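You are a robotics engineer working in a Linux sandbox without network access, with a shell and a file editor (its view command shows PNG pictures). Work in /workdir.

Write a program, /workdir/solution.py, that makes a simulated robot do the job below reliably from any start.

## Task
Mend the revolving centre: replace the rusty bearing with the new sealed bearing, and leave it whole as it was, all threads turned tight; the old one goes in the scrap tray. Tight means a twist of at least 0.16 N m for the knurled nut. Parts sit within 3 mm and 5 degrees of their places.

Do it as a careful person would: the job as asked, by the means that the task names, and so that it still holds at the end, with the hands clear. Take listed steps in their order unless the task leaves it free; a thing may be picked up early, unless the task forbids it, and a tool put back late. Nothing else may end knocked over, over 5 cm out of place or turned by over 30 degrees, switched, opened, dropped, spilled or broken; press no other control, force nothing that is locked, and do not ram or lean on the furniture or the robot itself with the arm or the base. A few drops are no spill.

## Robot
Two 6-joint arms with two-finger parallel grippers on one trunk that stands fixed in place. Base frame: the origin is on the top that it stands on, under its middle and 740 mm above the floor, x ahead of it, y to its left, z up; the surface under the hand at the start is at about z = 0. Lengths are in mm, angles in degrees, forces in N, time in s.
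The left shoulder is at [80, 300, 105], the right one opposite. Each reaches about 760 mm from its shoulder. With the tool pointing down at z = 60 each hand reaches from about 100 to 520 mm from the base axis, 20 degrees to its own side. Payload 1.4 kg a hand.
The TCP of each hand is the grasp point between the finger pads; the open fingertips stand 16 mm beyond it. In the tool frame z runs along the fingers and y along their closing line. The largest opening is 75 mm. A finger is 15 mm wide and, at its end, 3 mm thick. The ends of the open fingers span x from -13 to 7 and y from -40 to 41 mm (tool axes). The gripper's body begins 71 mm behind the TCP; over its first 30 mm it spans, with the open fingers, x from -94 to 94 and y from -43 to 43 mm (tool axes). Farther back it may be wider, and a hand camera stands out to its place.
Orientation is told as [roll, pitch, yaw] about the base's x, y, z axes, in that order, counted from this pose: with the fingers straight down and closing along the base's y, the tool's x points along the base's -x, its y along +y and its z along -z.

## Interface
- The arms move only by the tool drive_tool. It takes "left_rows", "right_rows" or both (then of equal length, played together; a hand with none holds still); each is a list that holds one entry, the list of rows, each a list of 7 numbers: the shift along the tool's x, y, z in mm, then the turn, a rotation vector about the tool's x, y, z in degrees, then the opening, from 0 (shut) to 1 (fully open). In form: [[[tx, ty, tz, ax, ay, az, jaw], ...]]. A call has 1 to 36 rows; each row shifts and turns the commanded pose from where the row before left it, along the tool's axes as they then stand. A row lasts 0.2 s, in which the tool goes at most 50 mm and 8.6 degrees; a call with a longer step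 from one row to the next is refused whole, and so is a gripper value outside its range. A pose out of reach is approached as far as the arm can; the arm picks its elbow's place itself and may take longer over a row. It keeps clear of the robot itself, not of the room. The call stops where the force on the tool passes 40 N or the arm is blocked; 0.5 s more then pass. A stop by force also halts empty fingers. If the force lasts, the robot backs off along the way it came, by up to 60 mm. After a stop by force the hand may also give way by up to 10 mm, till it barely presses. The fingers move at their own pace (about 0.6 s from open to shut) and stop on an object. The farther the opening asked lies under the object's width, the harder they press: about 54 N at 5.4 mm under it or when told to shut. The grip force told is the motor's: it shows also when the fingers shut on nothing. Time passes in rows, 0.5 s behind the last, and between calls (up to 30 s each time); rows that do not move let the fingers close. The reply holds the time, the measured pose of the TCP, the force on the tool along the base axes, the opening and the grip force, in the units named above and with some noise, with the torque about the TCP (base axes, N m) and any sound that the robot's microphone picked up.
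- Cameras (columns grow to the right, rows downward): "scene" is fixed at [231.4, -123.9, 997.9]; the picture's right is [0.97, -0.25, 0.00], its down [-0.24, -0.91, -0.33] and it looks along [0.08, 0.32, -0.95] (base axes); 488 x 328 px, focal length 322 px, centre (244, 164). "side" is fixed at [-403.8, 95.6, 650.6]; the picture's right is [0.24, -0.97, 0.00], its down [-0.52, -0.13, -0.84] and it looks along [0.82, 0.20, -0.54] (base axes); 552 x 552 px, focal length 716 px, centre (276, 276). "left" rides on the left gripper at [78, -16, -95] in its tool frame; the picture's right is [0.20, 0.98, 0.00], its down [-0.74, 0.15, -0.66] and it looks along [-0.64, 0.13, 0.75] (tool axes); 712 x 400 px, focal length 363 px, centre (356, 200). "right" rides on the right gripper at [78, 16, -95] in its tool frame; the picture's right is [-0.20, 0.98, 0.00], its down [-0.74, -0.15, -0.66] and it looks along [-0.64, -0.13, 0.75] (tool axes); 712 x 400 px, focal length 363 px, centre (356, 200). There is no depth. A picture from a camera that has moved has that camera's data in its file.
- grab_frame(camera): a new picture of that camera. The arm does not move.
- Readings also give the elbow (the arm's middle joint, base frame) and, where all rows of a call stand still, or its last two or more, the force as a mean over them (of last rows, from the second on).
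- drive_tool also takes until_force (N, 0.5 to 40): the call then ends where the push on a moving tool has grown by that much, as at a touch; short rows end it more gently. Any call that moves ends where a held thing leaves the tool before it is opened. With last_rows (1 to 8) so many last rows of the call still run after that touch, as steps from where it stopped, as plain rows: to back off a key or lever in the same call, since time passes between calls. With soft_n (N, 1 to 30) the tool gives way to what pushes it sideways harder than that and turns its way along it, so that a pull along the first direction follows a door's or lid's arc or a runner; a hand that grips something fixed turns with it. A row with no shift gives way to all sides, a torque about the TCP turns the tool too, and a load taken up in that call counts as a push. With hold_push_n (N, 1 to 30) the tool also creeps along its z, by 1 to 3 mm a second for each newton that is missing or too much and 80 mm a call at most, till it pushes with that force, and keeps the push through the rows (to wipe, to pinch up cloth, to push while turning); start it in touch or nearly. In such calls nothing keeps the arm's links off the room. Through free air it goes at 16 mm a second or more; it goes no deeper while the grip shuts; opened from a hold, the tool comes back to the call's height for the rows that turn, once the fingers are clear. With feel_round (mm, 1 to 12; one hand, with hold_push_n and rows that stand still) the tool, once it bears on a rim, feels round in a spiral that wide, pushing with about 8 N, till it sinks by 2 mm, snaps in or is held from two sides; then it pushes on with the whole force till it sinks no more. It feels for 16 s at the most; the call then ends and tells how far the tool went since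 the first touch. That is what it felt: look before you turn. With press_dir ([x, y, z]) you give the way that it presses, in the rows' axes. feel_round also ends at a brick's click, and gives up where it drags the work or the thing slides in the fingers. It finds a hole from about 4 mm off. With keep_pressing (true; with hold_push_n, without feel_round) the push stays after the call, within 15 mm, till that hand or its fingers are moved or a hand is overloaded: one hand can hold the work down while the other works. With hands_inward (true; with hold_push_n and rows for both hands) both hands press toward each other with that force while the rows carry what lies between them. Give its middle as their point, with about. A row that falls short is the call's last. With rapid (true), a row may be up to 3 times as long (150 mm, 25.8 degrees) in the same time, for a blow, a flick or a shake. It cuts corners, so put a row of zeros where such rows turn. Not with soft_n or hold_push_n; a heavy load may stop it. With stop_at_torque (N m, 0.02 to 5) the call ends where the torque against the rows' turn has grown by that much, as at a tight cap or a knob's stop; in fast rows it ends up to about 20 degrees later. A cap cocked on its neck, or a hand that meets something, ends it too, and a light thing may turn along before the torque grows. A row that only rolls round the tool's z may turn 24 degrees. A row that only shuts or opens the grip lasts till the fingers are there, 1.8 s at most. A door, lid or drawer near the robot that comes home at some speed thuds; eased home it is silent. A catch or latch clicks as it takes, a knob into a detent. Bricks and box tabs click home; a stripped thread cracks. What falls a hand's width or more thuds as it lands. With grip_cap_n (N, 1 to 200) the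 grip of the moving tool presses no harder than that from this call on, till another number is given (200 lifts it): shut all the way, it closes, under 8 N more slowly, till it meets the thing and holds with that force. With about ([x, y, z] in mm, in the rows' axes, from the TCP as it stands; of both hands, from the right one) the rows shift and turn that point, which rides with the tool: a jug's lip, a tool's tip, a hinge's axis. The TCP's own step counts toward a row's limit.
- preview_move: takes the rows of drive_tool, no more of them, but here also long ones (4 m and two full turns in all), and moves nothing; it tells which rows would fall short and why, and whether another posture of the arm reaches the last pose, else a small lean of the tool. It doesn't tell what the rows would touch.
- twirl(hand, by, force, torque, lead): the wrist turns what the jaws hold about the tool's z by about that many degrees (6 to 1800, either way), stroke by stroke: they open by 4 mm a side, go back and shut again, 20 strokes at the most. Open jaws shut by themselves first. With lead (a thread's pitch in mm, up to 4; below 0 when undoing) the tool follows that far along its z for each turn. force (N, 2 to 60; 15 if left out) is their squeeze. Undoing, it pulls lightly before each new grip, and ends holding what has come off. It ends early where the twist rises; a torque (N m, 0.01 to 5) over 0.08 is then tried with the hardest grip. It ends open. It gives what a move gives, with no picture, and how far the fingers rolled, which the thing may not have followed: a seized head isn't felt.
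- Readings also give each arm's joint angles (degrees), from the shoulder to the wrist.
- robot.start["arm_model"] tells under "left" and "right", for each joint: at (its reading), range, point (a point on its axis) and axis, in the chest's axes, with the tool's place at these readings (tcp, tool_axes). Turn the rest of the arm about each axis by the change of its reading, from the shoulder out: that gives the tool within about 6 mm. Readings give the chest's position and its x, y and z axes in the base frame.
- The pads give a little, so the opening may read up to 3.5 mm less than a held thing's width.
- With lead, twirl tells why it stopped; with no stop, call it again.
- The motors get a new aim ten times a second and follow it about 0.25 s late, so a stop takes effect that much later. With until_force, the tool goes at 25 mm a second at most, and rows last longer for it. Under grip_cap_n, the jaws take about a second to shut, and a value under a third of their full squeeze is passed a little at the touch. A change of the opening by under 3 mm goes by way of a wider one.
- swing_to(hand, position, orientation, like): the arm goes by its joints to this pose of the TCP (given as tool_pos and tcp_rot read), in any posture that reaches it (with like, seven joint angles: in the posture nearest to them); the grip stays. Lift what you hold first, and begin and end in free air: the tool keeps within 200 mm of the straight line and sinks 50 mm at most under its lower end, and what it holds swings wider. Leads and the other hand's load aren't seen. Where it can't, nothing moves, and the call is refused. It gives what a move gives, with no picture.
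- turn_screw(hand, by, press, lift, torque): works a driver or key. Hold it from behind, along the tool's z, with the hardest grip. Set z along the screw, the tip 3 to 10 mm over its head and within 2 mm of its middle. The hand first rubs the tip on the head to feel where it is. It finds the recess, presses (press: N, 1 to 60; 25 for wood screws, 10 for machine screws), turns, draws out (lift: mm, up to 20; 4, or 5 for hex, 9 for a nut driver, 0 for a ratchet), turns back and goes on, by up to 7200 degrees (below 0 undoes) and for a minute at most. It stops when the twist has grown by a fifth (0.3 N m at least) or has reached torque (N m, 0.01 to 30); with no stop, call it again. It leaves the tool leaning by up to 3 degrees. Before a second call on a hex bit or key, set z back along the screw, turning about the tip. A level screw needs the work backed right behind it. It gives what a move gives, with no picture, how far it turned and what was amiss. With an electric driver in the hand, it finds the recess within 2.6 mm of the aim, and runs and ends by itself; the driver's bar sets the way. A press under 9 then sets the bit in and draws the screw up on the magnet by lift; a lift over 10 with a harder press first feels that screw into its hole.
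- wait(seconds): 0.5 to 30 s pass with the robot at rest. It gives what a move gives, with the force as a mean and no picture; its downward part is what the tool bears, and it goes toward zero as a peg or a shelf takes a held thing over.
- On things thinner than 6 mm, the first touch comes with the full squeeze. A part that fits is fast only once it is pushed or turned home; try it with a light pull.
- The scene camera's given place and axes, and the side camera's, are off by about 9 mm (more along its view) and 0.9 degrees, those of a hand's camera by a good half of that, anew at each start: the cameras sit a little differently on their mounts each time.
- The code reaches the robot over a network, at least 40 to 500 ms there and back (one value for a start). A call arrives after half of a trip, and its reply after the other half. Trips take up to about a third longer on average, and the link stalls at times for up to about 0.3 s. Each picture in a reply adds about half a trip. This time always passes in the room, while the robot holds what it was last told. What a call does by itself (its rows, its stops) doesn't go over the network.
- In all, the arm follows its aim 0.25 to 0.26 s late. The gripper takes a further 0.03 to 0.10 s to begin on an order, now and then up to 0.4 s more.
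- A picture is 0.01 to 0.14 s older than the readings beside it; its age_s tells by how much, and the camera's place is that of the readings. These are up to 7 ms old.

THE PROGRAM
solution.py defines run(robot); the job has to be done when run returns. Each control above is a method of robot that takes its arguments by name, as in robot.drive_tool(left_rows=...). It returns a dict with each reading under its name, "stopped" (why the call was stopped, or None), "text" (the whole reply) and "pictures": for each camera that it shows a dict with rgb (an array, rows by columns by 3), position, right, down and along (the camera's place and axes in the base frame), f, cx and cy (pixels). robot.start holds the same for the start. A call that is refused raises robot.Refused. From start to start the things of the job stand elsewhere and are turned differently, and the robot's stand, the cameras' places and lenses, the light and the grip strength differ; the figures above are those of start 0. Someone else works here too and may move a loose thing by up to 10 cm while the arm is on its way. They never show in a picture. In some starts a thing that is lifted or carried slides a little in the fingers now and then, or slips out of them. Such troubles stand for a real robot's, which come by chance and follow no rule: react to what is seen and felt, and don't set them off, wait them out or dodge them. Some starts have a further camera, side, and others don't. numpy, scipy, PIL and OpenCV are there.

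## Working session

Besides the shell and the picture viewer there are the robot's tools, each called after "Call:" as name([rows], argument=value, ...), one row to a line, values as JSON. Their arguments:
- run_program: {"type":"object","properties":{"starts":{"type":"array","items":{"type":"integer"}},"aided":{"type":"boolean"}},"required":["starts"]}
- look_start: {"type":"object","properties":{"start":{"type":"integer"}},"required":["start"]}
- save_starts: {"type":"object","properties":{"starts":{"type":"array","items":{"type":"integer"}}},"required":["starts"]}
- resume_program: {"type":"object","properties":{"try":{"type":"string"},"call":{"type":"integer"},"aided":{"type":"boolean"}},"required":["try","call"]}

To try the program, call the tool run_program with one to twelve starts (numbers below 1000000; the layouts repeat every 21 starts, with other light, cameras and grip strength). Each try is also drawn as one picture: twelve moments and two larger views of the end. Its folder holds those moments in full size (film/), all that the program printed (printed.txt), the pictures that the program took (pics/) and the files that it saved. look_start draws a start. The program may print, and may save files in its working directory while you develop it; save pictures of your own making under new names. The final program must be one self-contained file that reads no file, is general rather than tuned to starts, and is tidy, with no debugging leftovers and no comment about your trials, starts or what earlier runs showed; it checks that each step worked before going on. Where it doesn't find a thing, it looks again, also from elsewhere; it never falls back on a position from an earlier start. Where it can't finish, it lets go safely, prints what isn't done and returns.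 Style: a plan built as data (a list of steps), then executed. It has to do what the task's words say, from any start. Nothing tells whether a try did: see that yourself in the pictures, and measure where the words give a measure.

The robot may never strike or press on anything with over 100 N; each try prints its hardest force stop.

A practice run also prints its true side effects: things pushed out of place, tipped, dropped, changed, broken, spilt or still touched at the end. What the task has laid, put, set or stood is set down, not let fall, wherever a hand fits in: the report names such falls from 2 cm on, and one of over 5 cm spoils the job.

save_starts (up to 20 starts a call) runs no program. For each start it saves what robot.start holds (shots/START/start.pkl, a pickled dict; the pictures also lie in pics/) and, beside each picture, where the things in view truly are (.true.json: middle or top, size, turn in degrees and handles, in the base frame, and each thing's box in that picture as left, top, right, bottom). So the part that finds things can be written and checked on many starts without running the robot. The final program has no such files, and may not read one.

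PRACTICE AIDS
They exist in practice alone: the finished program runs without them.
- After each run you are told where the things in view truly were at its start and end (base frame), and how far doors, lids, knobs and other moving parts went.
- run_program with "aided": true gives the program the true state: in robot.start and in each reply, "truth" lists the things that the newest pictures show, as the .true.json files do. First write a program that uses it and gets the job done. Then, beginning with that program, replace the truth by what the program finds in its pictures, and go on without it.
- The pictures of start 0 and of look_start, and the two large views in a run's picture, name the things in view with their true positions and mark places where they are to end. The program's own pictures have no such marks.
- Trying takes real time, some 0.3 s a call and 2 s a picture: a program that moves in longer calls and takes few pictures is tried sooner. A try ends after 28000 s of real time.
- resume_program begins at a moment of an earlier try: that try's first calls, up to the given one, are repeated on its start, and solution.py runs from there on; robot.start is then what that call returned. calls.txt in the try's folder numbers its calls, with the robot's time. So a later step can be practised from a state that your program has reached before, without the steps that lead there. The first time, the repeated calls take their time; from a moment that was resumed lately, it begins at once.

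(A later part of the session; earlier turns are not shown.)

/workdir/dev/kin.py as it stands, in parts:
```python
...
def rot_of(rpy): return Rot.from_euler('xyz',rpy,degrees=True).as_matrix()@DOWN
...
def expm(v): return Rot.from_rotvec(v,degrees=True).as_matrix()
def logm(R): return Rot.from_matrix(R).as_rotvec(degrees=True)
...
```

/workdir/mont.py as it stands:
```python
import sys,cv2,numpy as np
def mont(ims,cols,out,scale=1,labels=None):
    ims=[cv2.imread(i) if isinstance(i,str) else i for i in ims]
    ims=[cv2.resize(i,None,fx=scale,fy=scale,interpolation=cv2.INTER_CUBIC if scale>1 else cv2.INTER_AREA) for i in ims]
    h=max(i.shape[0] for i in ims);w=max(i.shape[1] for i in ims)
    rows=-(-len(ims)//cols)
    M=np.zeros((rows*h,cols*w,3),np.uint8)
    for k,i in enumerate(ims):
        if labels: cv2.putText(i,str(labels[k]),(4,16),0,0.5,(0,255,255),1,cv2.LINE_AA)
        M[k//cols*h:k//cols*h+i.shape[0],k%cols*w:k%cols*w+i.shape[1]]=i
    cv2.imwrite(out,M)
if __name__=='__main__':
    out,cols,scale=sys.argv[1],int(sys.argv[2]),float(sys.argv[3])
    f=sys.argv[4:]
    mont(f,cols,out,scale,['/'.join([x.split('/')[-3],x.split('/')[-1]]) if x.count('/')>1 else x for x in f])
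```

View /workdir/v/a.png

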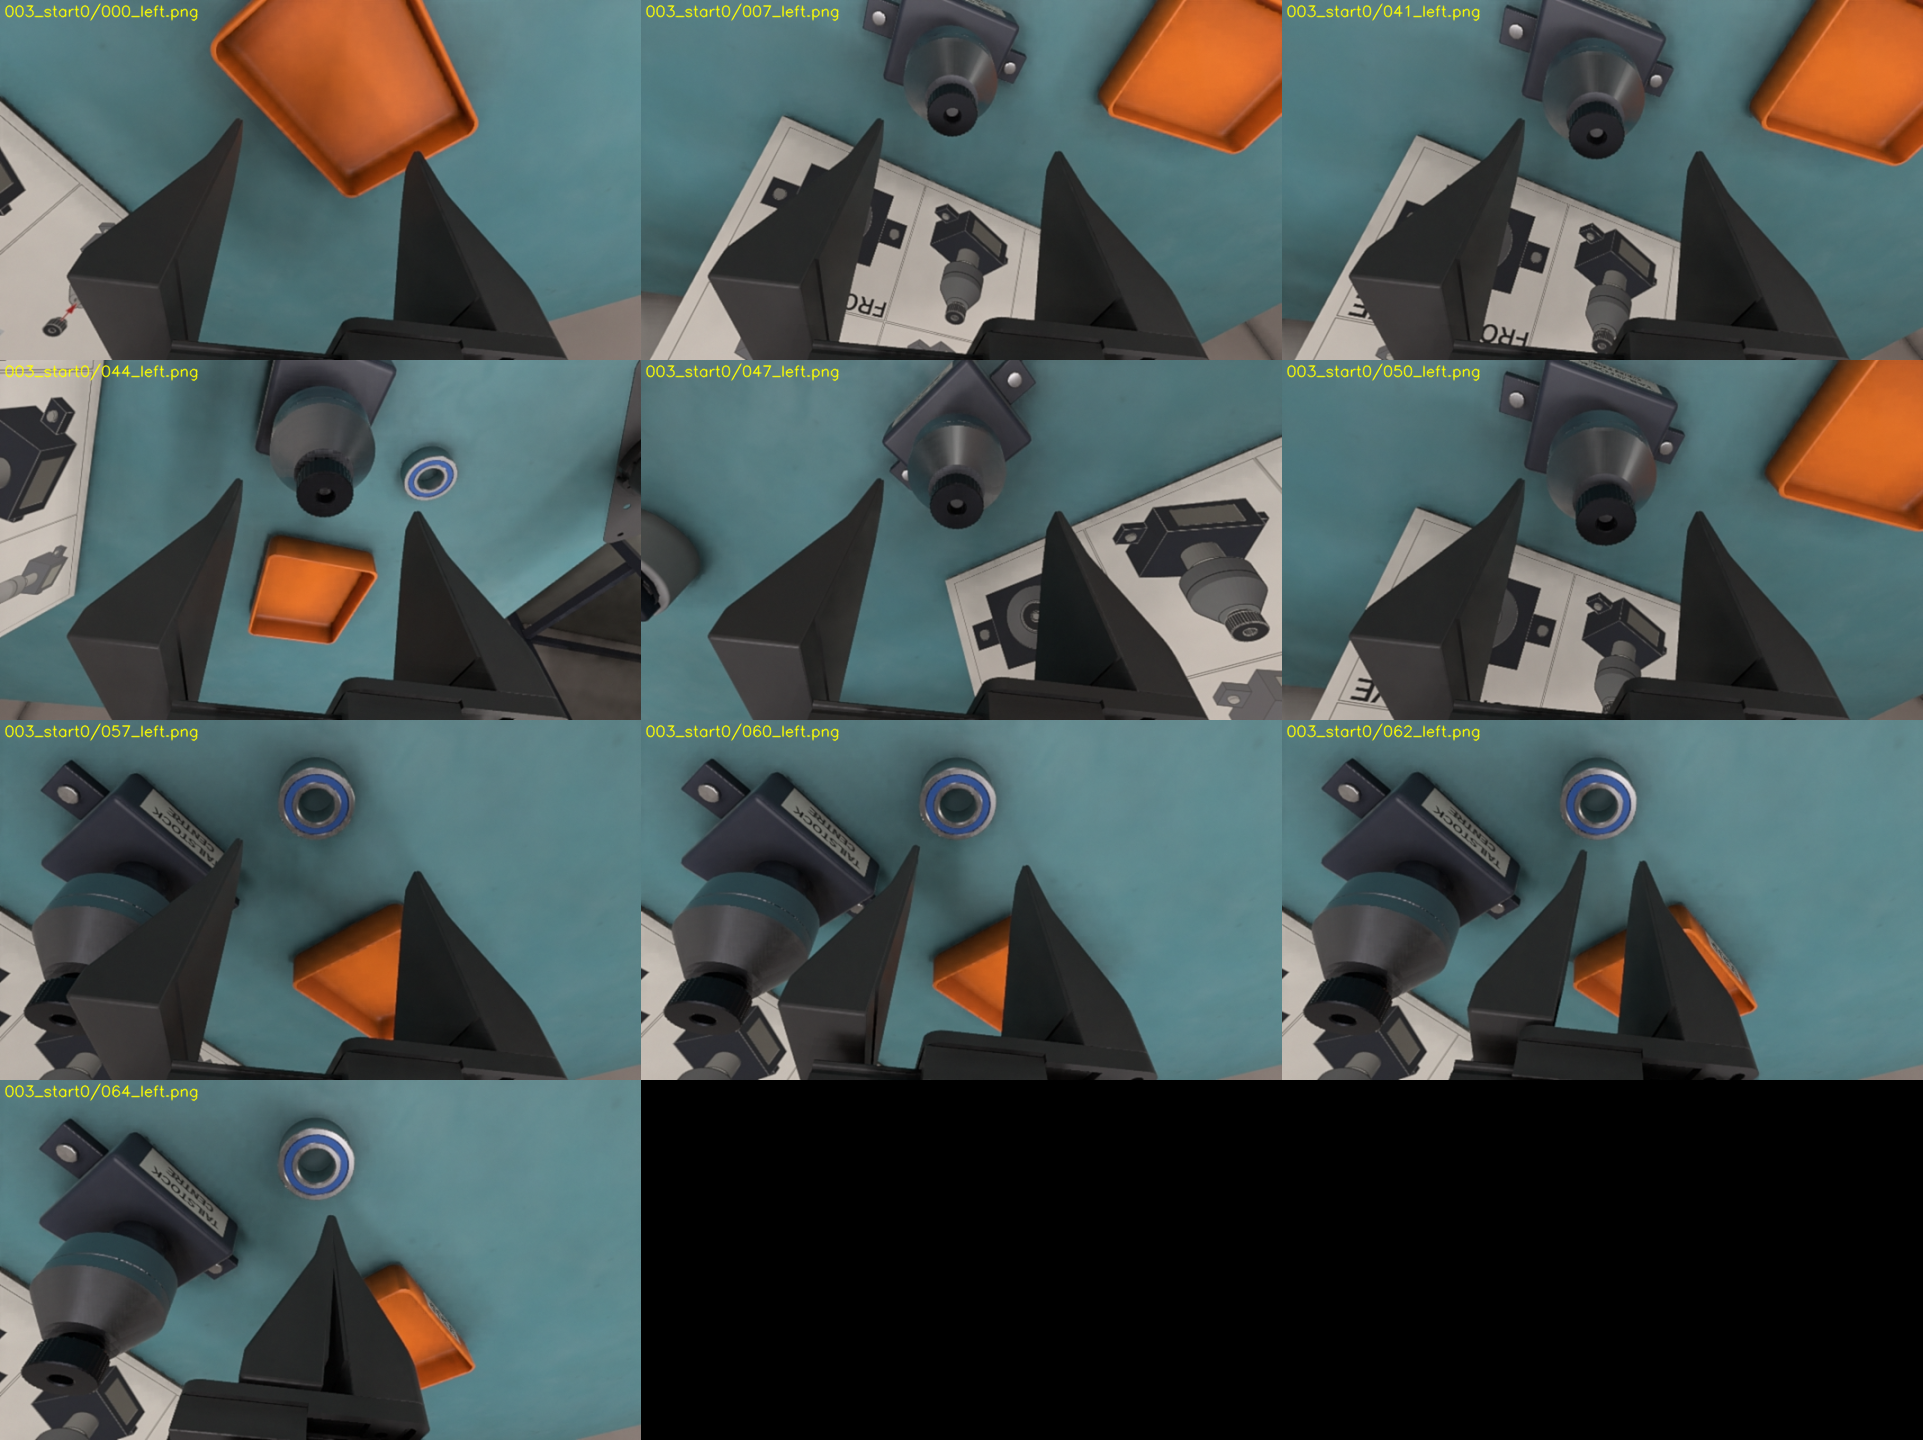

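```bash
cd /workdir; cat > zoom.py <<'E'
import sys,cv2,numpy as np
from mont import mont
def zoom(f,x0,y0,x1,y1,s,gamma=0.65,grid=20):
    a=cv2.imread(f) if isinstance(f,str) else f
    a=(255*(a[y0:y1,x0:x1]/255.)**gamma).astype(np.uint8)
    a=cv2.resize(a,None,fx=s,fy=s,interpolation=cv2.INTER_CUBIC)
    if grid:
        for x in range(-(-x0//grid)*grid,x1,grid):
            X=int((x-x0+.5)*s);cv2.line(a,(X,0),(X,6),(0,255,255));cv2.putText(a,str(x),(X-10,18),0,.35,(0,255,255))
        for y in range(-(-y0//grid)*grid,y1,grid):
            Y=int((y-y0+.5)*s);cv2.line(a,(0,Y),(6,Y),(0,255,255));cv2.putText(a,str(y),(8,Y+4),0,.35,(0,255,255))
    return a
if __name__=='__main__':
    out,cols=sys.argv[1],int(sys.argv[2]);x0,y0,x1,y1=map(int,sys.argv[3:7]);s=float(sys.argv[7])
    mont([zoom(f,x0,y0,x1,y1,s) for f in sys.argv[8:]],cols,out)
E
python3 zoom.py v/a.png 2 230 0 480 220 3.5 runs/003_start0/pics/{050,062}_left.png; python3 zoom.py v/b.png 2 280 200 480 450 3.5 runs/003_start0/pics/{008,051}_side.png
```

```text
(no output)
```

View /workdir/v/a.png

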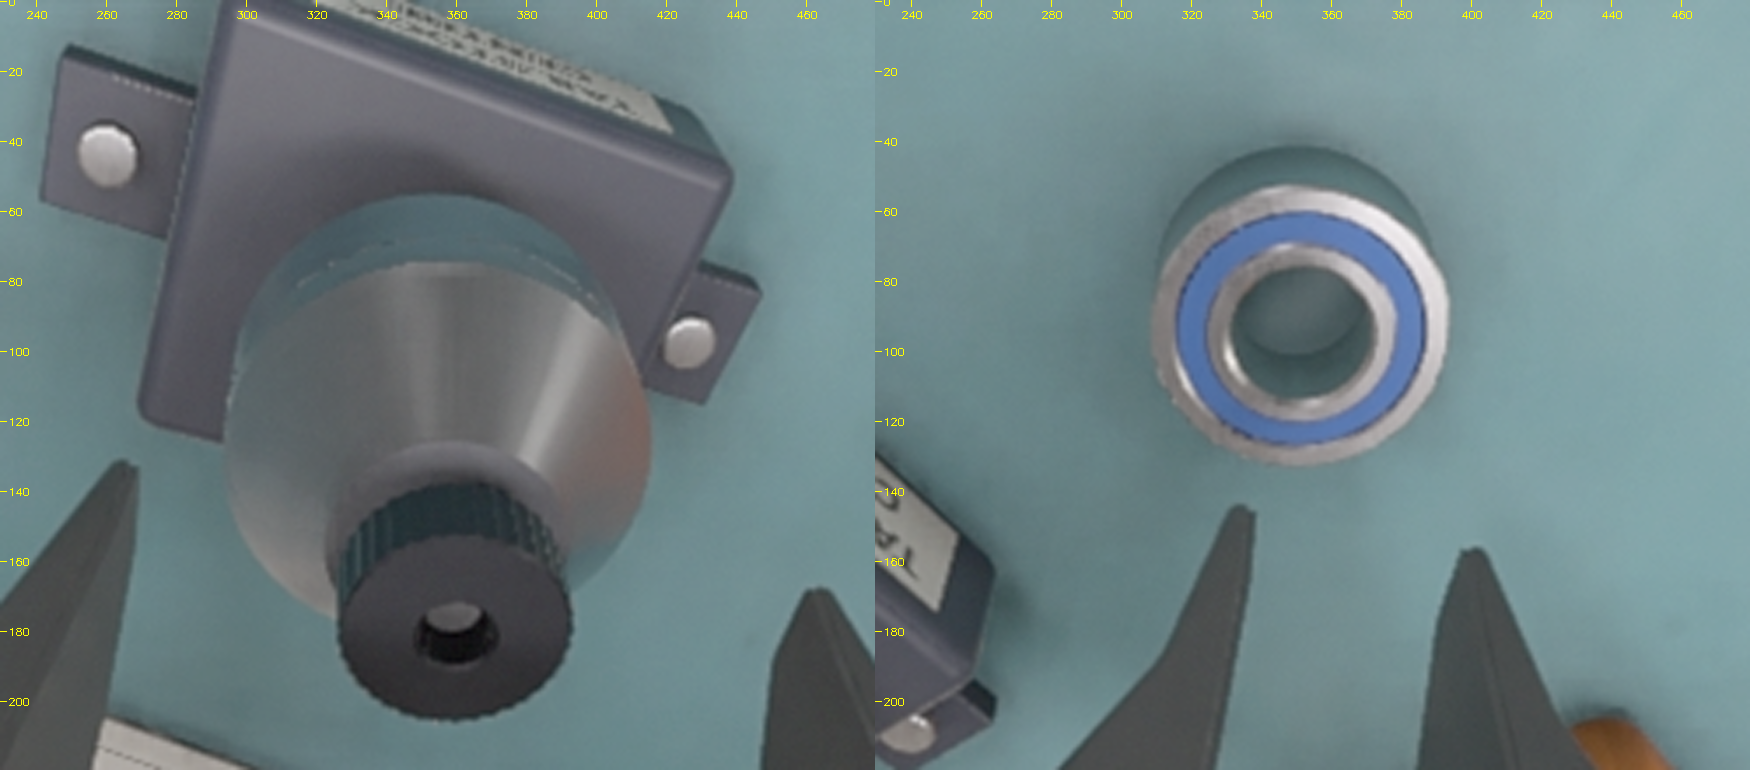

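View /workdir/v/b.png

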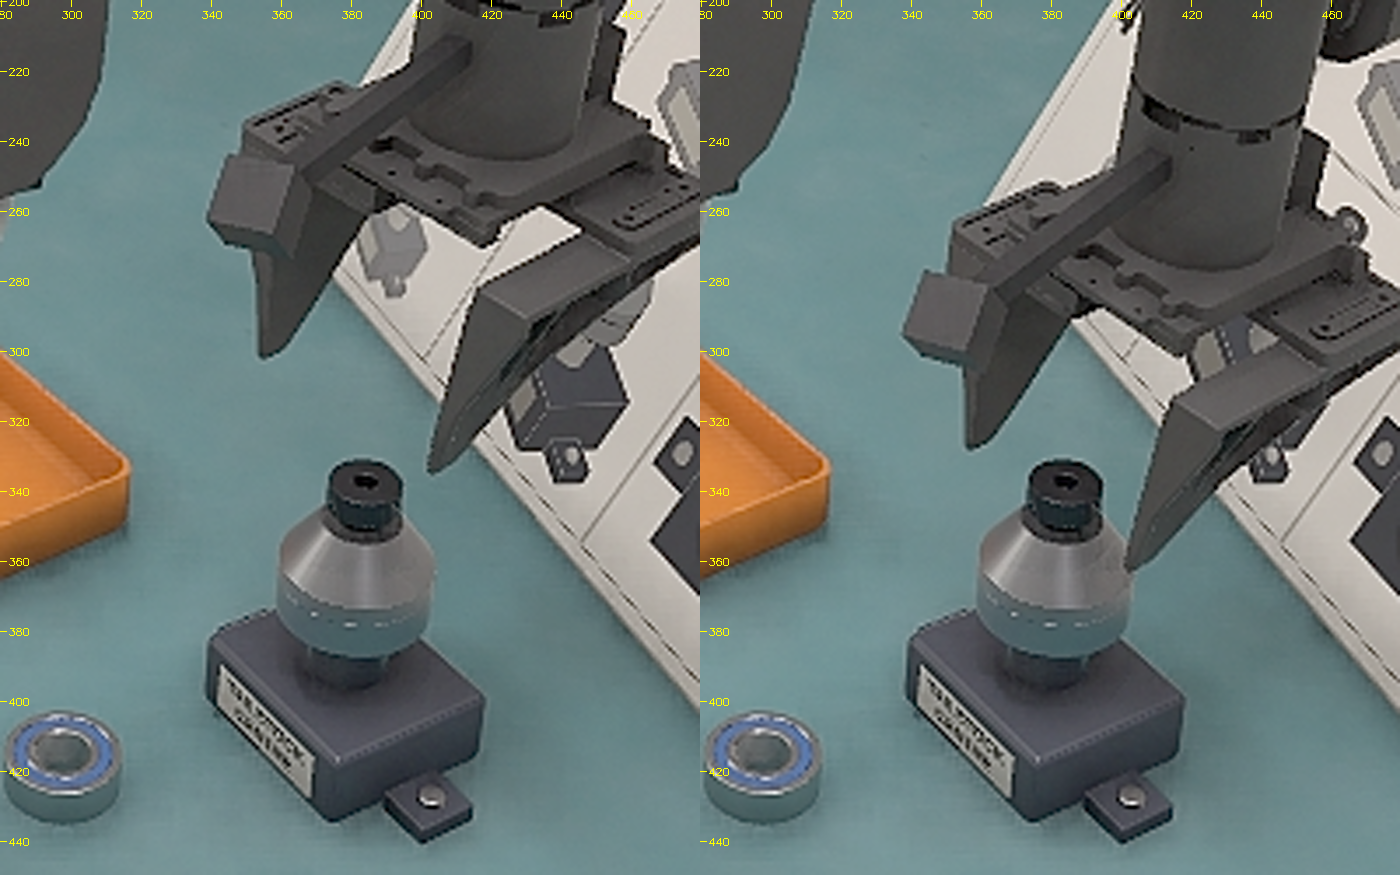

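```bash
cd /workdir; cat > dev/dims.py <<'E'
import sys,json,cv2,numpy as np
sys.path[:0]=['/workdir','/workdir/dev']
from kin import *
from scipy.ndimage import map_coordinates as mc, gaussian_filter as gf
from scipy.optimize import least_squares
from zoom import zoom,mont
np.set_printoptions(precision=2,suppress=True,linewidth=200)
def load(f):
    j=json.load(open(f[:-4]+'.json'));im=cv2.imread(f)
    return dict(im=im,L=gf(np.sqrt(im.astype(float)+4)*10,(.7,.7,0)),R=Rot.from_matrix(np.array([j['right'],j['down'],j['along']]).T).as_matrix(),p=np.array(j['position']),f=j['f'],c=np.array([j['cx']-.5,j['cy']-.5]),name=f)
def proj(v,R,p,P):
    Q=(P-p)@R;return Q[:,:2]/Q[:,2:]*v['f']+v['c']
def line(a,b,n):
    a,b=np.array(a,float),np.array(b,float);t=((np.arange(n)+.5)/n)[:,None]
    return np.c_[a+(b-a)*t,np.tile((b-a)/np.linalg.norm(b-a),(n,1))]
def circ(r,z,n,x=0):
    t=np.arange(n)*2*np.pi/n
    return np.c_[x+r*np.cos(t),r*np.sin(t),z+0*t,-np.sin(t),np.cos(t),0*t]
def sides(r,z0,z1,cam,n):
    d=np.hypot(*cam[:2]);a=np.arctan2(cam[1],cam[0]);b=np.arccos(min(1,r/d))
    return np.vstack([line([r*np.cos(t),r*np.sin(t),z0],[r*np.cos(t),r*np.sin(t),z1],n) for t in (a+b,a-b)])
def search(v,uv,n,rng):
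    t=np.arange(-rng-1,rng+1.01,.25);X=uv[:,None]+n[:,None]*t[None,:,None]
    S=np.stack([mc(v['L'][...,c],[X[...,1],X[...,0]],order=1,mode='nearest') for c in range(3)],-1)
    G=np.linalg.norm(S[:,4:]-S[:,:-4],axis=-1);t=t[2:-2]
    G=gf(G,(0,1.5))
    pk=(G[:,1:-1]>=G[:,2:])&(G[:,1:-1]>G[:,:-2])
    sc=np.sqrt(G[:,1:-1])*pk*np.exp(-.5*(t[1:-1]/rng*1.5)**2);k=sc.argmax(1)+1;i=np.arange(len(k))
    a,b,c=G[i,k-1],G[i,k],G[i,k+1]
    d=t[k]+.25*.5*(a-c)/np.minimum(a-2*b+c,-1e-9)*(sc.max(1)>0)
    return d,np.where(sc.max(1)>0,b,0)
def visible(P,cam,inside):
    d=cam-P;d/=np.linalg.norm(d,axis=1)[:,None]
    X=P[:,None]+d[:,None]*np.r_[.8,1.5:150:1.5][None,:,None]
    return ~inside(X).any(1)
def solve(views,D,fixed,model,inside,sched=(8,6,4,3,2,2,1.5,1.5),free_from=2,sig=3):
    names=[k for k in D if k not in fixed];D0=dict(D)
    for it,rng in enumerate(sched):
        obs=[]
        for v in views:
            M=model(D,v['p']);uv=proj(v,v['R'],v['p'],M[:,:3]);t=proj(v,v['R'],v['p'],M[:,:3]+.1*M[:,3:])-uv
            n=np.c_[-t[:,1],t[:,0]];n/=np.linalg.norm(n,axis=1)[:,None]
            h,w=v['im'].shape[:2]
            ok=visible(M[:,:3],v['p'],lambda X:inside(D,X))&(uv>3).all(1)&(uv<[w-4,h-4]).all(1)
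            if 'mask' in v: ok&=mc(v['mask'],uv.T[::-1],order=0)==0
            d,g=search(v,uv,n,rng);ok&=g>2.
            obs.append((ok,n[ok],(uv+n*d[:,None])[ok],np.minimum(g[ok]/8,1)));v['show']=(uv[ok],d[ok])
        def res(x):
            DD={**D,**dict(zip(names,x[:len(names)]))};out=[(x[:len(names)]-[D0[k] for k in names])/(sig if it>=free_from else .02)]
            for i,(v,(ok,n,q,w)) in enumerate(zip(views,obs)):
                y=x[len(names)+6*i:][:6]
                r=((proj(v,expm(y[:3])@v['R'],v['p']+y[3:],model(DD,v['p'])[ok,:3])-q)*n).sum(1);s=rng/4
                out.append(w*np.sign(r)*s*np.sqrt(np.log1p((r/s)**2))/.5)
                out.append(logm(expm(y[:3])@v['R']@v.setdefault('R0',v['R']).T)/5)
            return np.concatenate(out)
        x=least_squares(res,np.r_[[D[k] for k in names],np.zeros(6*len(views))],max_nfev=12).x
        D.update(zip(names,x))
        for i,v in enumerate(views):
            y=x[len(names)+6*i:][:6];v['R']=expm(y[:3])@v['R'];v['p']=v['p']+y[3:]
    print({k:round(float(x),2) for k,x in D.items()})
def show(views,out,cols=3,s=2.5,w=260,h=230):
    ims=[]
    for v in views:
        uv,d=v['show'];c=(uv.min(0)+uv.max(0))/2;H,W=v['im'].shape[:2]
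        x0,y0=int(np.clip(c[0]-w/2,0,W-w)),int(np.clip(c[1]-h/2,0,H-h));a=zoom(v['im'],x0,y0,x0+w,y0+h,s)
        for q,e in zip(uv,d): cv2.circle(a,tuple(int(z*8) for z in (q-[x0,y0]+.5)*s-.5),7,(0,255,0) if abs(e)<.6 else (0,0,255),-1,cv2.LINE_AA,3)
        ims.append(a)
    mont(ims,cols,out)
E
cat > dev/d1.py <<'E'
from dims import *
D=dict(bx=45,by=35,bh=31,tx=69,ty=12,th=6,px=57,pr=5,ph=9,cr=27.5,c0=59,c1=77,c2=99,ct=15,nr=13,n0=100,n1=116,nb=4.5)
def model(D,cam):
    g=type('G',(),D);o=[]
    for s in (1,-1):
        o+=[line([s*g.bx,-g.by+5,g.bh],[s*g.bx,g.by-5,g.bh],20)] if s*cam[0]<g.bx else []
        o+=[line([-g.bx+5,s*g.by,g.bh],[g.bx-5,s*g.by,g.bh],24)] if s*cam[1]<g.by else []
        o+=[line([s*g.tx,-g.ty+1,g.th],[s*g.tx,g.ty-1,g.th],10),circ(g.pr,g.ph,14,s*g.px)]
        for u in (1,-1):
            o+=[line([s*(g.bx+2),u*g.ty,z],[s*(g.tx-1),u*g.ty,z],8) for z in (0,g.th)]
    o+=[circ(g.cr,g.c0,60),circ(g.cr,g.c1,60),circ(g.ct,g.c2,36),circ(g.nr,g.n0,36),circ(g.nr,g.n1,36),circ(g.nb,g.n1,14),sides(g.cr,g.c0,g.c1,cam,5)]
    return np.vstack(o)
def inside(D,X):
    g=type('G',(),D);x,y,z=abs(X[...,0]),abs(X[...,1]),X[...,2];r=np.hypot(x,y)
    return (x<g.bx)&(y<g.by)&(z<g.bh)|(x<g.tx)&(y<g.ty)&(z<g.th)|(r<np.interp(z,[g.c0-.01,g.c0,g.c1,g.c2,g.c2+.01,g.n1,g.n1+.01],[14,g.cr,g.cr,g.ct,g.nr,g.nr,0]))
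pts={'007':[(264,19),(410,76),(345,124)],'041':[(260,35),(416,89),(350,146)],'050':[(260,44),(427,97),(359,179)],'044':[None,None,(360,147)],'047':[None,(415,22),(350,161)],'062':[(76,81),(239,209),(68,331)]}
views=[];W=expm([0,0,-135]);O=np.array([293,131,0.])
for k,pp in pts.items():
    v=load(f'/workdir/runs/003_start0/pics/{k}_left.png');v['R']=W.T@v['R'];v['p']=W.T@(v['p']-O);v['R0'],v['p0']=v['R'],v['p']
    P=np.array([[57,0,9],[-57,0,9],[0,0,116.]])[[q is not None for q in pp]];q=np.array([q for q in pp if q])
    y=least_squares(lambda y:np.r_[(proj(v,expm(y[:3])@v['R'],v['p']+y[3:],P)-q).ravel(),y[:3]/2,(y[3:]+10*v['R'][:,2])/6],np.zeros(6)).x
    v['R']=expm(y[:3])@v['R'];v['p']=v['p']+y[3:];views.append(v)
solve(views,D,['cr','n1'],model,inside,sched=(8,6,4,4,3,3,2,2,1.5,1.5))
CR=np.array([[.2,.98,0],[-.74,.15,-.66],[-.64,.13,.75]]).T
for v in views: print(v['name'][-12:],'rot err base',W@logm(v['R']@v['R0'].T),'tool',CR@logm(v['R0'].T@v['R']),'pos err base',W@(v['p']-v['p0']),'tool',CR@v['R0'].T@(v['p']-v['p0']),np.median(abs(v['show'][1])))
show(views,'/workdir/v/a.png')
E
cd dev; time python3 d1.py
```

```text
Traceback (most recent call last):
  File "/workdir/dev/d1.py", line 23, in <module>
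    solve(views,D,['cr','n1'],model,inside,sched=(8,6,4,4,3,3,2,2,1.5,1.5))
    ~~~~~^^^^^^^^^^^^^^^^^^^^^^^^^^^^^^^^^^^^^^^^^^^^^^^^^^^^^^^^^^^^^^^^^^
  File "/workdir/dev/dims.py", line 56, in solve
    x=least_squares(res,np.r_[[D[k] for k in names],np.zeros(6*len(views))],max_nfev=12).x
      ~~~~~~~~~~~~~^^^^^^^^^^^^^^^^^^^^^^^^^^^^^^^^^^^^^^^^^^^^^^^^^^^^^^^^^^^^^^^^^^^^^
  File "/workdir/dev/dims.py", line 52, in res
    r=((proj(v,expm(y[:3])@v['R'],v['p']+y[3:],model(DD,v['p'])[ok,:3])-q)*n).sum(1);s=rng/4
                                               ~~~~~~~~~~~~~~~~^^^^^^^
IndexError: boolean index did not match indexed array along axis 0; size of axis is 408 but size of corresponding boolean axis is 428

real	0m6.579s
user	0m9.768s
sys	0m0.130s
```

View /workdir/v/a.png

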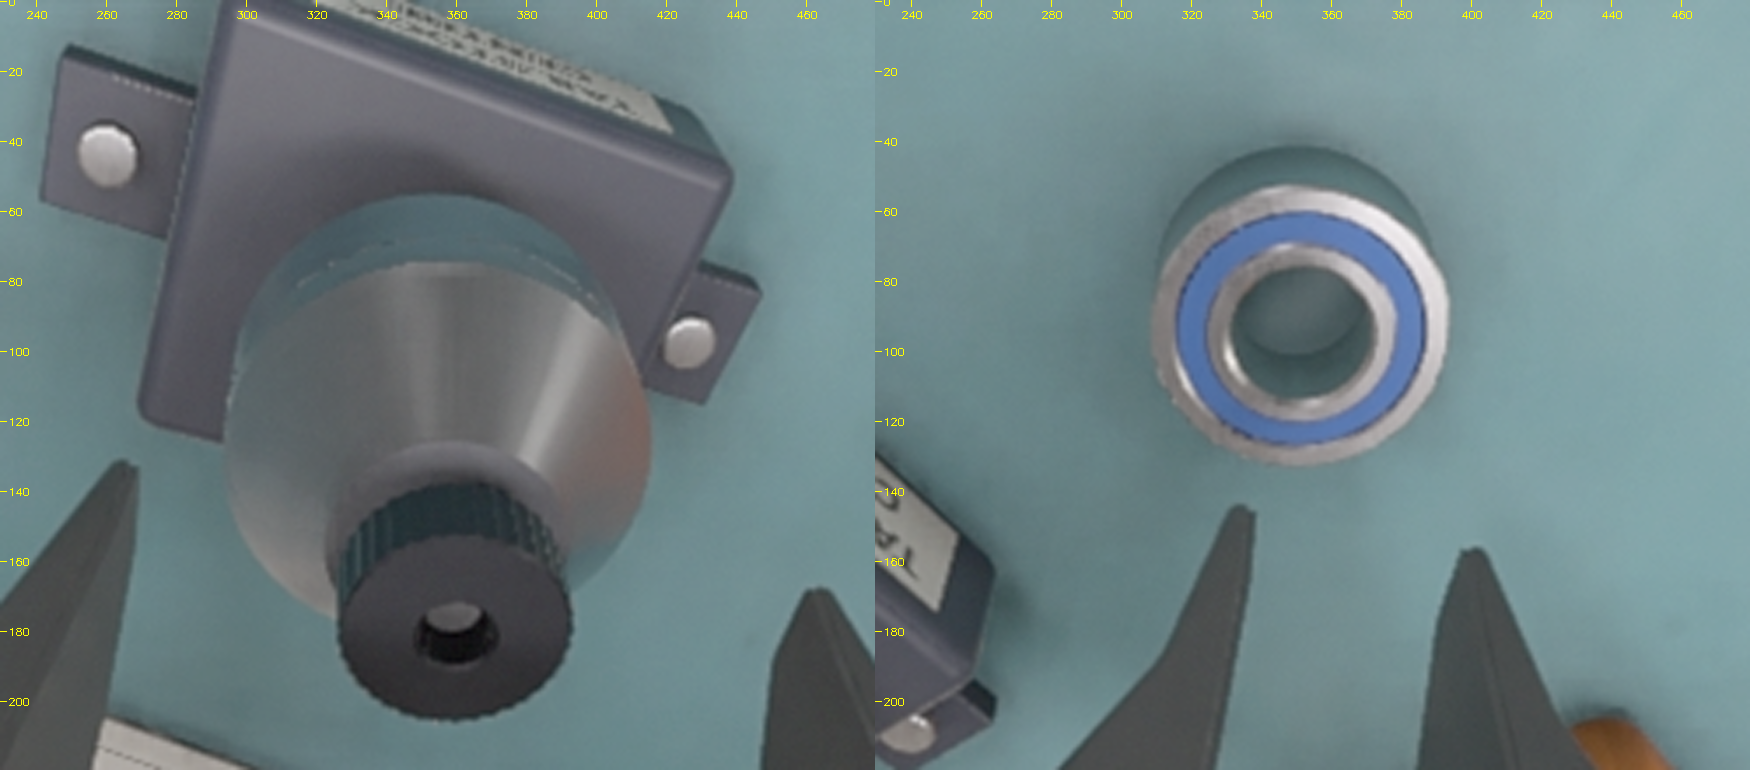

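```bash
cd /workdir/dev; cat >> dims.py <<'E'
def roll(a,b,rad,cam,n,s):
    M=line(a,b,n);t=M[0,3:];w=cam-M[0,:3];w-=t*(w@t);d=np.linalg.norm(w);w/=d
    M[:,:3]+=rad*(w*rad/d+s*np.cross(t,w)*np.sqrt(1-(rad/d)**2));return M
def base_model(g,cam):
    o=[];X,Y,Z=g.bx-g.br,g.by-g.br,g.bh-g.br
    for s in (1,-1):
        o+=[line([s*g.tx,-g.ty+1,z],[s*g.tx,g.ty-1,z],10) for z in (0,g.th)]+[circ(g.pr,g.ph,14,s*g.px)]
        for u in (1,-1):
            o+=[roll([s*X,-Y,Z],[s*X,Y,Z],g.br,cam,20,u),roll([-X,s*Y,Z],[X,s*Y,Z],g.br,cam,24,u)]
            o+=[roll([s*X,w*Y,g.br],[s*X,w*Y,Z],g.br,cam,6,u) for w in (1,-1)]
            o+=[line([s*(g.bx+2),u*g.ty,z],[s*(g.tx-1),u*g.ty,z],8) for z in (0,g.th)]
    return o
def base_inside(g,X):
    x,y,z=abs(X[...,0]),abs(X[...,1]),X[...,2]
    return (np.maximum(x-g.bx+g.br,0)**2+np.maximum(y-g.by+g.br,0)**2+np.maximum(z-g.bh+g.br,0)**2<(g.br-.02)**2)|(x<g.tx)&(y<g.ty)&(z<g.th)
E
python3 - <<'E'
s=open('d1.py').read()
a=s.index('    for s in (1,-1):');b=s.index('    o+=[circ(g.cr,g.c0')
s=s[:a]+'    o=base_model(g,cam)\n'+s[b:]
s=s.replace('(x<g.bx)&(y<g.by)&(z<g.bh)|(x<g.tx)&(y<g.ty)&(z<g.th)','base_inside(g,X)').replace('bx=45','br=3,bx=45')
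open('d1.py','w').write(s)
E
export OMP_NUM_THREADS=1; time python3 d1.py
```

```text
{'br': 0.0, 'bx': 39.59, 'by': 32.62, 'bh': 30.96, 'tx': 62.29, 'ty': 11.83, 'th': 6.97, 'px': 52.36, 'pr': 4.65, 'ph': 9.97, 'cr': 27.5, 'c0': 60.14, 'c1': 81.75, 'c2': 100.08, 'ct': 14.4, 'nr': 12.73, 'n0': 106.05, 'n1': 116.0, 'nb': 4.24}
007_left.png rot err base [ 3.55 -1.17 -0.18] tool [-3.57  1.07  0.15] pos err base [-2.56 -4.07 10.52] tool [ -0.28  -4.93 -10.45] 0.19364552389927328
041_left.png rot err base [ 3.73 -0.96 -0.35] tool [-3.59  1.41  0.23] pos err base [-2.5  -3.93 10.89] tool [ -0.07  -4.77 -10.82] 0.18991567278376445
050_left.png rot err base [ 3.69 -1.   -0.6 ] tool [-3.55  1.41  0.59] pos err base [-3.53 -3.85 11.21] tool [  0.42  -5.28 -11.15] 0.16776538359026777
044_left.png rot err base [ 3.61 -0.85  2.77] tool [-1.46 -3.36 -2.83] pos err base [ 5.67 -8.8   0.93] tool [ 3.64 -9.79 -1.01] 0.30611024347068944
047_left.png rot err base [ 4.19 -1.07  0.06] tool [-0.47  4.3  -0.14] pos err base [-1.07  0.1  17.44] tool [ -0.14  -1.36 -17.41] 0.21308227431434157
062_left.png rot err base [ 3.93  0.03 -0.6 ] tool [-3.93  0.04  0.58] pos err base [-1.32 -5.99  8.83] tool [ 1.27 -6.03 -8.78] 0.2572596202725555
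real	0m50.004s
user	0m49.899s
sys	0m0.076s
```

View /workdir/v/a.png

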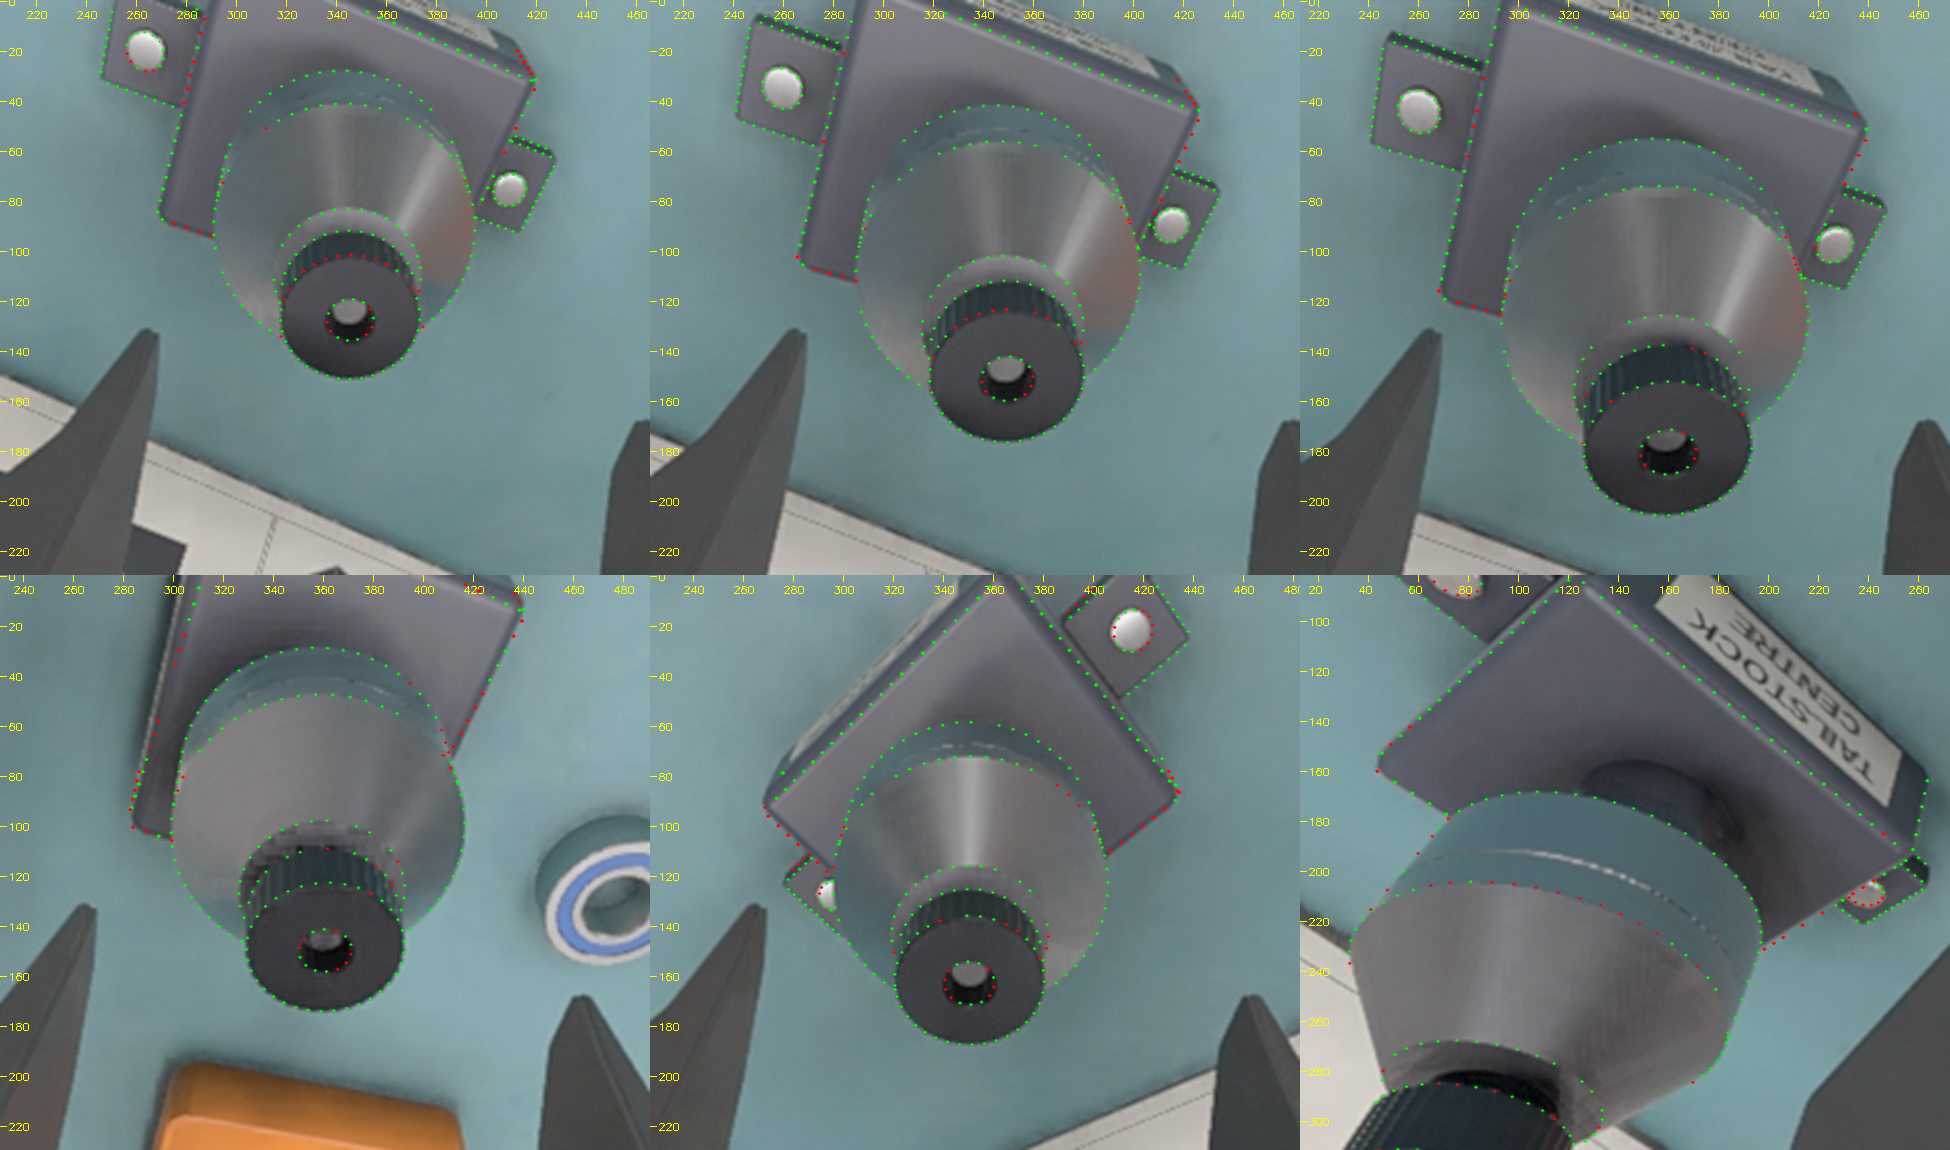

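```bash
cd /workdir/dev; cat > d2.py <<'E'
from dims import *
import pickle
# nominal camera in tool
for side in ('left','right'):
    A=[];
    for s in range(40):
        d=pickle.load(open(f'../shots/{s}/start.pkl','rb'));c=d['pictures'][side];R=rot_of(d[side+'_tcp_rot'])
        A.append(np.r_[R.T@(c['position']-d[side+'_tool_pos']),logm(R.T@np.array([c['right'],c['down'],c['along']]).T)])
    print(side,np.mean(A,0),np.std(A,0))
    if side=='left': CP=np.mean(A,0)[:3];CR=expm(np.mean(A,0)[3:])
print(np.round(CR,4).tolist())
# rectified: angle a about y, slope s=y/rho
a=np.radians(np.arange(25,80,.5));s=np.arange(-1.3,1.3,.001)
out={}
for k,w in (('057',75.1),('060',45.2),('062',23.0)):
    v=load(f'/workdir/runs/003_start0/pics/{k}_left.png')
    im=v['im'].astype(float).max(2)
    if k=='057': im=np.median([load(f'/workdir/runs/003_start0/pics/{j}_left.png')['im'].astype(float).max(2) for j in ('000','044','057')],0)
    d=np.stack(np.broadcast_arrays(-np.sin(a)[:,None],s[None],np.cos(a)[:,None]),-1)@CR
    uv=d[...,:2]/d[...,2:]*363+v['c'];I=mc(im,[uv[...,1],uv[...,0]],order=1,mode='nearest')
    out[w]=[s[1:][np.diff((r<85).astype(int))!=0] for r in I]
for i,ang in enumerate(a):
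    A,B,C=out[75.1][i],out[45.2][i],out[23.0][i]
    if i%2 and i>16: continue
    if len(A)>=4 and len(B)>=4 and len(C)>=4:
        t=f'{np.degrees(ang):.1f} '
        for j,sg in zip((-4,-3,-2,-1),(-1,-1,1,1)):
            rho=sg*(75.1-45.2)/2/(A[j]-B[j]);P=CP+rho*np.array([-np.sin(ang),A[j],np.cos(ang)])-[0,sg*37.55,0]
            t+=' | %5.1f %5.1f %5.1f'%tuple(P)
        print(t)
E
python3 d2.py; cd ..; python3 -c "
from zoom import *
mont([zoom('runs/003_start0/pics/044_left.png',60,110,660,400,2.5,.45),zoom('runs/003_start0/pics/062_left.png',60,110,660,400,2.5,.45)],1,'v/a.png')"
```

```text
left [ 77.94 -16.12 -94.35 -34.36 -27.96  74.68] [0.45 0.38 0.24 0.05 0.08 0.06]
right [ 77.78  16.15 -94.4  -29.51 -36.23  96.82] [0.27 0.23 0.17 0.07 0.06 0.04]
[[0.2032, -0.7384, -0.643], [0.9791, 0.1532, 0.1335], [-0.0001, -0.6567, 0.7541]]
25.0  | 288.5  -4.5 -546.0 | 604.5 -160.5 -1223.5 | 3237.0 -1294.5 -6869.0 | -273.1 103.3 658.4
25.5  | 133.4   4.7 -210.7 | 128.6   4.5 -200.6 |  32.3 -36.1   1.3 | -25.9  -7.6 123.3
26.0  | 119.7   5.0 -179.9 | 118.9   4.8 -178.3 |  34.8 -35.7  -6.0 | -21.4 -10.6 109.2
26.5  | 368.0  -5.2 -676.1 | 149.7   2.9 -238.2 |  22.4 -34.1  17.1 | -17.4 -13.9  96.8
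27.0  | 141.4   0.3 -218.8 | 191.1 -18.9 -316.4 | -60.6  -3.3 177.5 | -45.5  -5.8 147.8
27.5  | 185.8  -2.6 -301.6 | 181.0  -3.1 -292.3 |  12.8 -32.0  30.7 |   3.7 -25.9  48.2
28.0  | 178.2  -7.4 -282.9 | 185.9 -10.1 -297.4 | -30.0 -21.0 108.7 |  -1.8 -25.0  55.6
28.5  | 114.2  11.5 -161.0 | 128.9   6.9 -188.2 |  28.1 -38.5  -2.5 |  34.2 -38.4 -13.8
29.0  | 145.1   4.7 -215.4 | 143.2   4.1 -212.2 |  14.4 -36.1  20.3 |  20.4 -34.8   9.4
29.5  | 129.8  12.1 -186.0 | 173.5   3.6 -263.3 | -42.7 -28.7 119.0 | -42.7 -19.4 119.0
30.0  | -25.9  15.2  85.5 | -88.2  32.7 193.4 | 247.8 -68.6 -388.6 | -163.2  12.9 323.3
30.5  |  99.7  19.0 -131.3 | 103.4  18.5 -137.6 |   5.7 -45.0  28.3 | -76.9 -11.0 168.5
31.0  | 159.0   7.6 -229.2 | 182.0   3.0 -267.5 | -59.6 -28.8 134.5 | -76.1 -14.2 161.9
31.5  |  64.3   7.4 -72.1 |  64.3   7.7 -72.1 | 118.6 -42.5 -160.7 | 135.8 -47.0 -188.8
32.0  |  61.9   5.2 -68.7 |  61.7   5.2 -68.3 | 153.4 -34.2 -215.1 | 276.0 -33.1 -411.3
32.5  |  32.6   9.1 -23.1 |   9.9  15.0  12.5 |   4.9   4.5  20.3 |   0.7   8.6  26.9
33.0  | 465.7  -7.0 -691.4 | -202.8  42.6 338.0 |   1.8   4.3  22.8 |   3.2   7.5  20.7
34.0  | 339.2   0.4 -481.7 | -758.1  93.2 1145.1 |  -0.2   3.8  21.5 |   3.3   8.3  16.3
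35.0  | -17.3  18.1  41.7 | -108.5  31.8 171.9 |  -3.7   4.1  22.3 |   3.4   8.9  12.1
36.0  | -304.1 -95.6 431.5 | -235.9  51.9 337.6 |  -5.7   3.6  20.8 |   2.8   9.8   9.0
37.0  | 164.5  29.2 -209.2 | -1207.4 190.1 1611.3 |  -8.6   4.0  20.5 |   3.0  10.4   5.1
38.0  | 140.1  22.6 -174.0 | -1236.9 239.3 1588.6 | -10.6   4.1  18.9 |   2.5  11.4   2.2
39.0  | 128.8  19.6 -157.2 | 666.0 -97.2 -820.5 | -13.4   4.7  18.4 |   2.1  12.3  -0.7
40.0  | 165.3  -8.9 -198.5 | 159.4  -8.9 -191.4 | -12.7   3.3  13.7 |   2.3  13.0  -4.2
41.0  | 654.9 -61.2 -758.1 | 134.0  -4.5 -158.8 |   9.8 -11.6 -16.0 |   1.9  14.5  -6.9
42.0  | 182.1 -25.6 -210.1 | 178.0 -24.9 -205.5 |  25.6 -22.0 -36.2 |   2.2  15.5 -10.2
43.0  | 108.0  33.3 -126.6 | -21.0   4.4  11.8 |  44.5 -33.8 -58.5 |   1.9  16.9 -12.8
44.0  |  -1.9 -11.3 -11.6 | -22.9   4.3  10.1 |  43.0 -33.2 -58.1 |   2.7  17.4 -16.4
45.0  |  52.7  10.7 -69.1 |  52.0  17.1 -68.4 | -17.3   1.4   0.9 |   1.9  19.1 -18.3
46.0  |  53.0  10.4 -70.3 |  50.2  16.8 -67.6 | -22.6   3.5   2.7 |   2.7  19.4 -21.7
47.0  |  52.3   9.8 -70.5 |  48.6  16.5 -66.9 | -25.2   4.2   1.8 |   2.5  20.6 -24.0
48.0  |  52.3   9.4 -71.3 |  45.6  16.1 -65.3 | -29.9   5.8   2.8 |   2.4  21.8 -26.3
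49.0  |  52.1   9.0 -71.9 |  43.0  15.7 -64.0 | -30.5   5.4  -0.0 |   2.7  22.4 -29.0
50.0  |  51.8   8.5 -72.4 |  39.9  15.2 -62.4 | -33.2   6.0  -1.1 |   3.1  22.9 -31.5
51.0  |  52.1   8.3 -73.4 |  35.5  14.6 -60.0 | -33.8   5.6  -3.9 |   3.0  23.9 -33.7
52.0  |  53.4   8.7 -75.2 |  29.9  13.7 -56.8 | -36.4   6.1  -5.0 |   3.4  24.4 -36.1
53.0  |  54.5   8.8 -76.7 |  23.2  12.6 -53.1 | -38.0   6.1  -7.0 |   2.9  25.7 -37.8
54.0  |  54.7   8.8 -77.5 |  21.7  12.5 -53.5 | -39.5   6.1  -9.0 |   3.7  25.5 -40.4
55.0  | 1020.0 544.7 -754.0 | -41.0   2.7 -11.1 | -41.0   6.1 -11.1 |   3.3  26.4 -42.1
56.0  | -1987.7 -1147.2 1299.0 | -40.1   2.8 -14.7 | -42.4   6.1 -13.2 |   2.8  27.1 -43.7
57.0  | 196.2  89.4 -171.2 | -43.8   2.4 -15.3 | -43.8   6.0 -15.3 |   2.4  27.5 -45.3
58.0  |   3.4 -21.3 -47.8 | -44.0   2.5 -18.2 | -45.1   6.0 -17.4 |   2.5  27.4 -47.2
59.0  |   3.0 -21.5 -49.3 | -47.7   2.1 -18.9 | -46.5   5.7 -19.6 |   2.6  27.3 -49.1
60.0  |  -9.0 -28.3 -44.2 | -49.0   2.1 -21.1 | -50.2   6.7 -20.3 |   2.2  27.6 -50.6
61.0  |   3.6 -21.0 -53.2 | -50.2   1.9 -23.3 | -51.5   6.6 -22.6 |   2.8  27.0 -52.7
62.0  |   0.7 -21.2 -53.3 | -51.5   1.9 -25.5 | -50.2   5.4 -26.2 |   2.5  27.2 -54.2
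63.0  |  -2.3 -21.1 -53.5 | -55.3   1.5 -26.5 |   3.9 -30.8 -56.6 |   2.7  27.1 -56.0
64.0  |  -6.0 -21.1 -53.4 | -55.1   1.6 -29.5 |  -0.6 -31.9 -56.0 |   2.5  27.3 -57.5
65.0  |  -9.5 -20.9 -53.6 | -57.6   1.4 -31.2 |  -4.7 -31.9 -55.8 |   2.7  27.1 -59.3
66.0  | -13.7 -20.9 -53.5 | -60.0   1.2 -32.9 |  -8.0 -32.0 -56.1 |   2.5  27.3 -60.8
67.0  | -19.0 -21.2 -53.2 | -61.1   1.2 -35.3 | -12.6 -31.9 -55.9 |   1.5  27.5 -61.9
68.0  | -22.5 -20.7 -53.8 | -52.8   2.5 -41.5 | -17.0 -32.0 -56.0 |   0.5  27.5 -63.1
69.0  |   8.2 -15.8 -67.6 |   2.5 -16.2 -65.4 | 183.7 -11.5 -134.9 |  -0.5  27.5 -64.3
```

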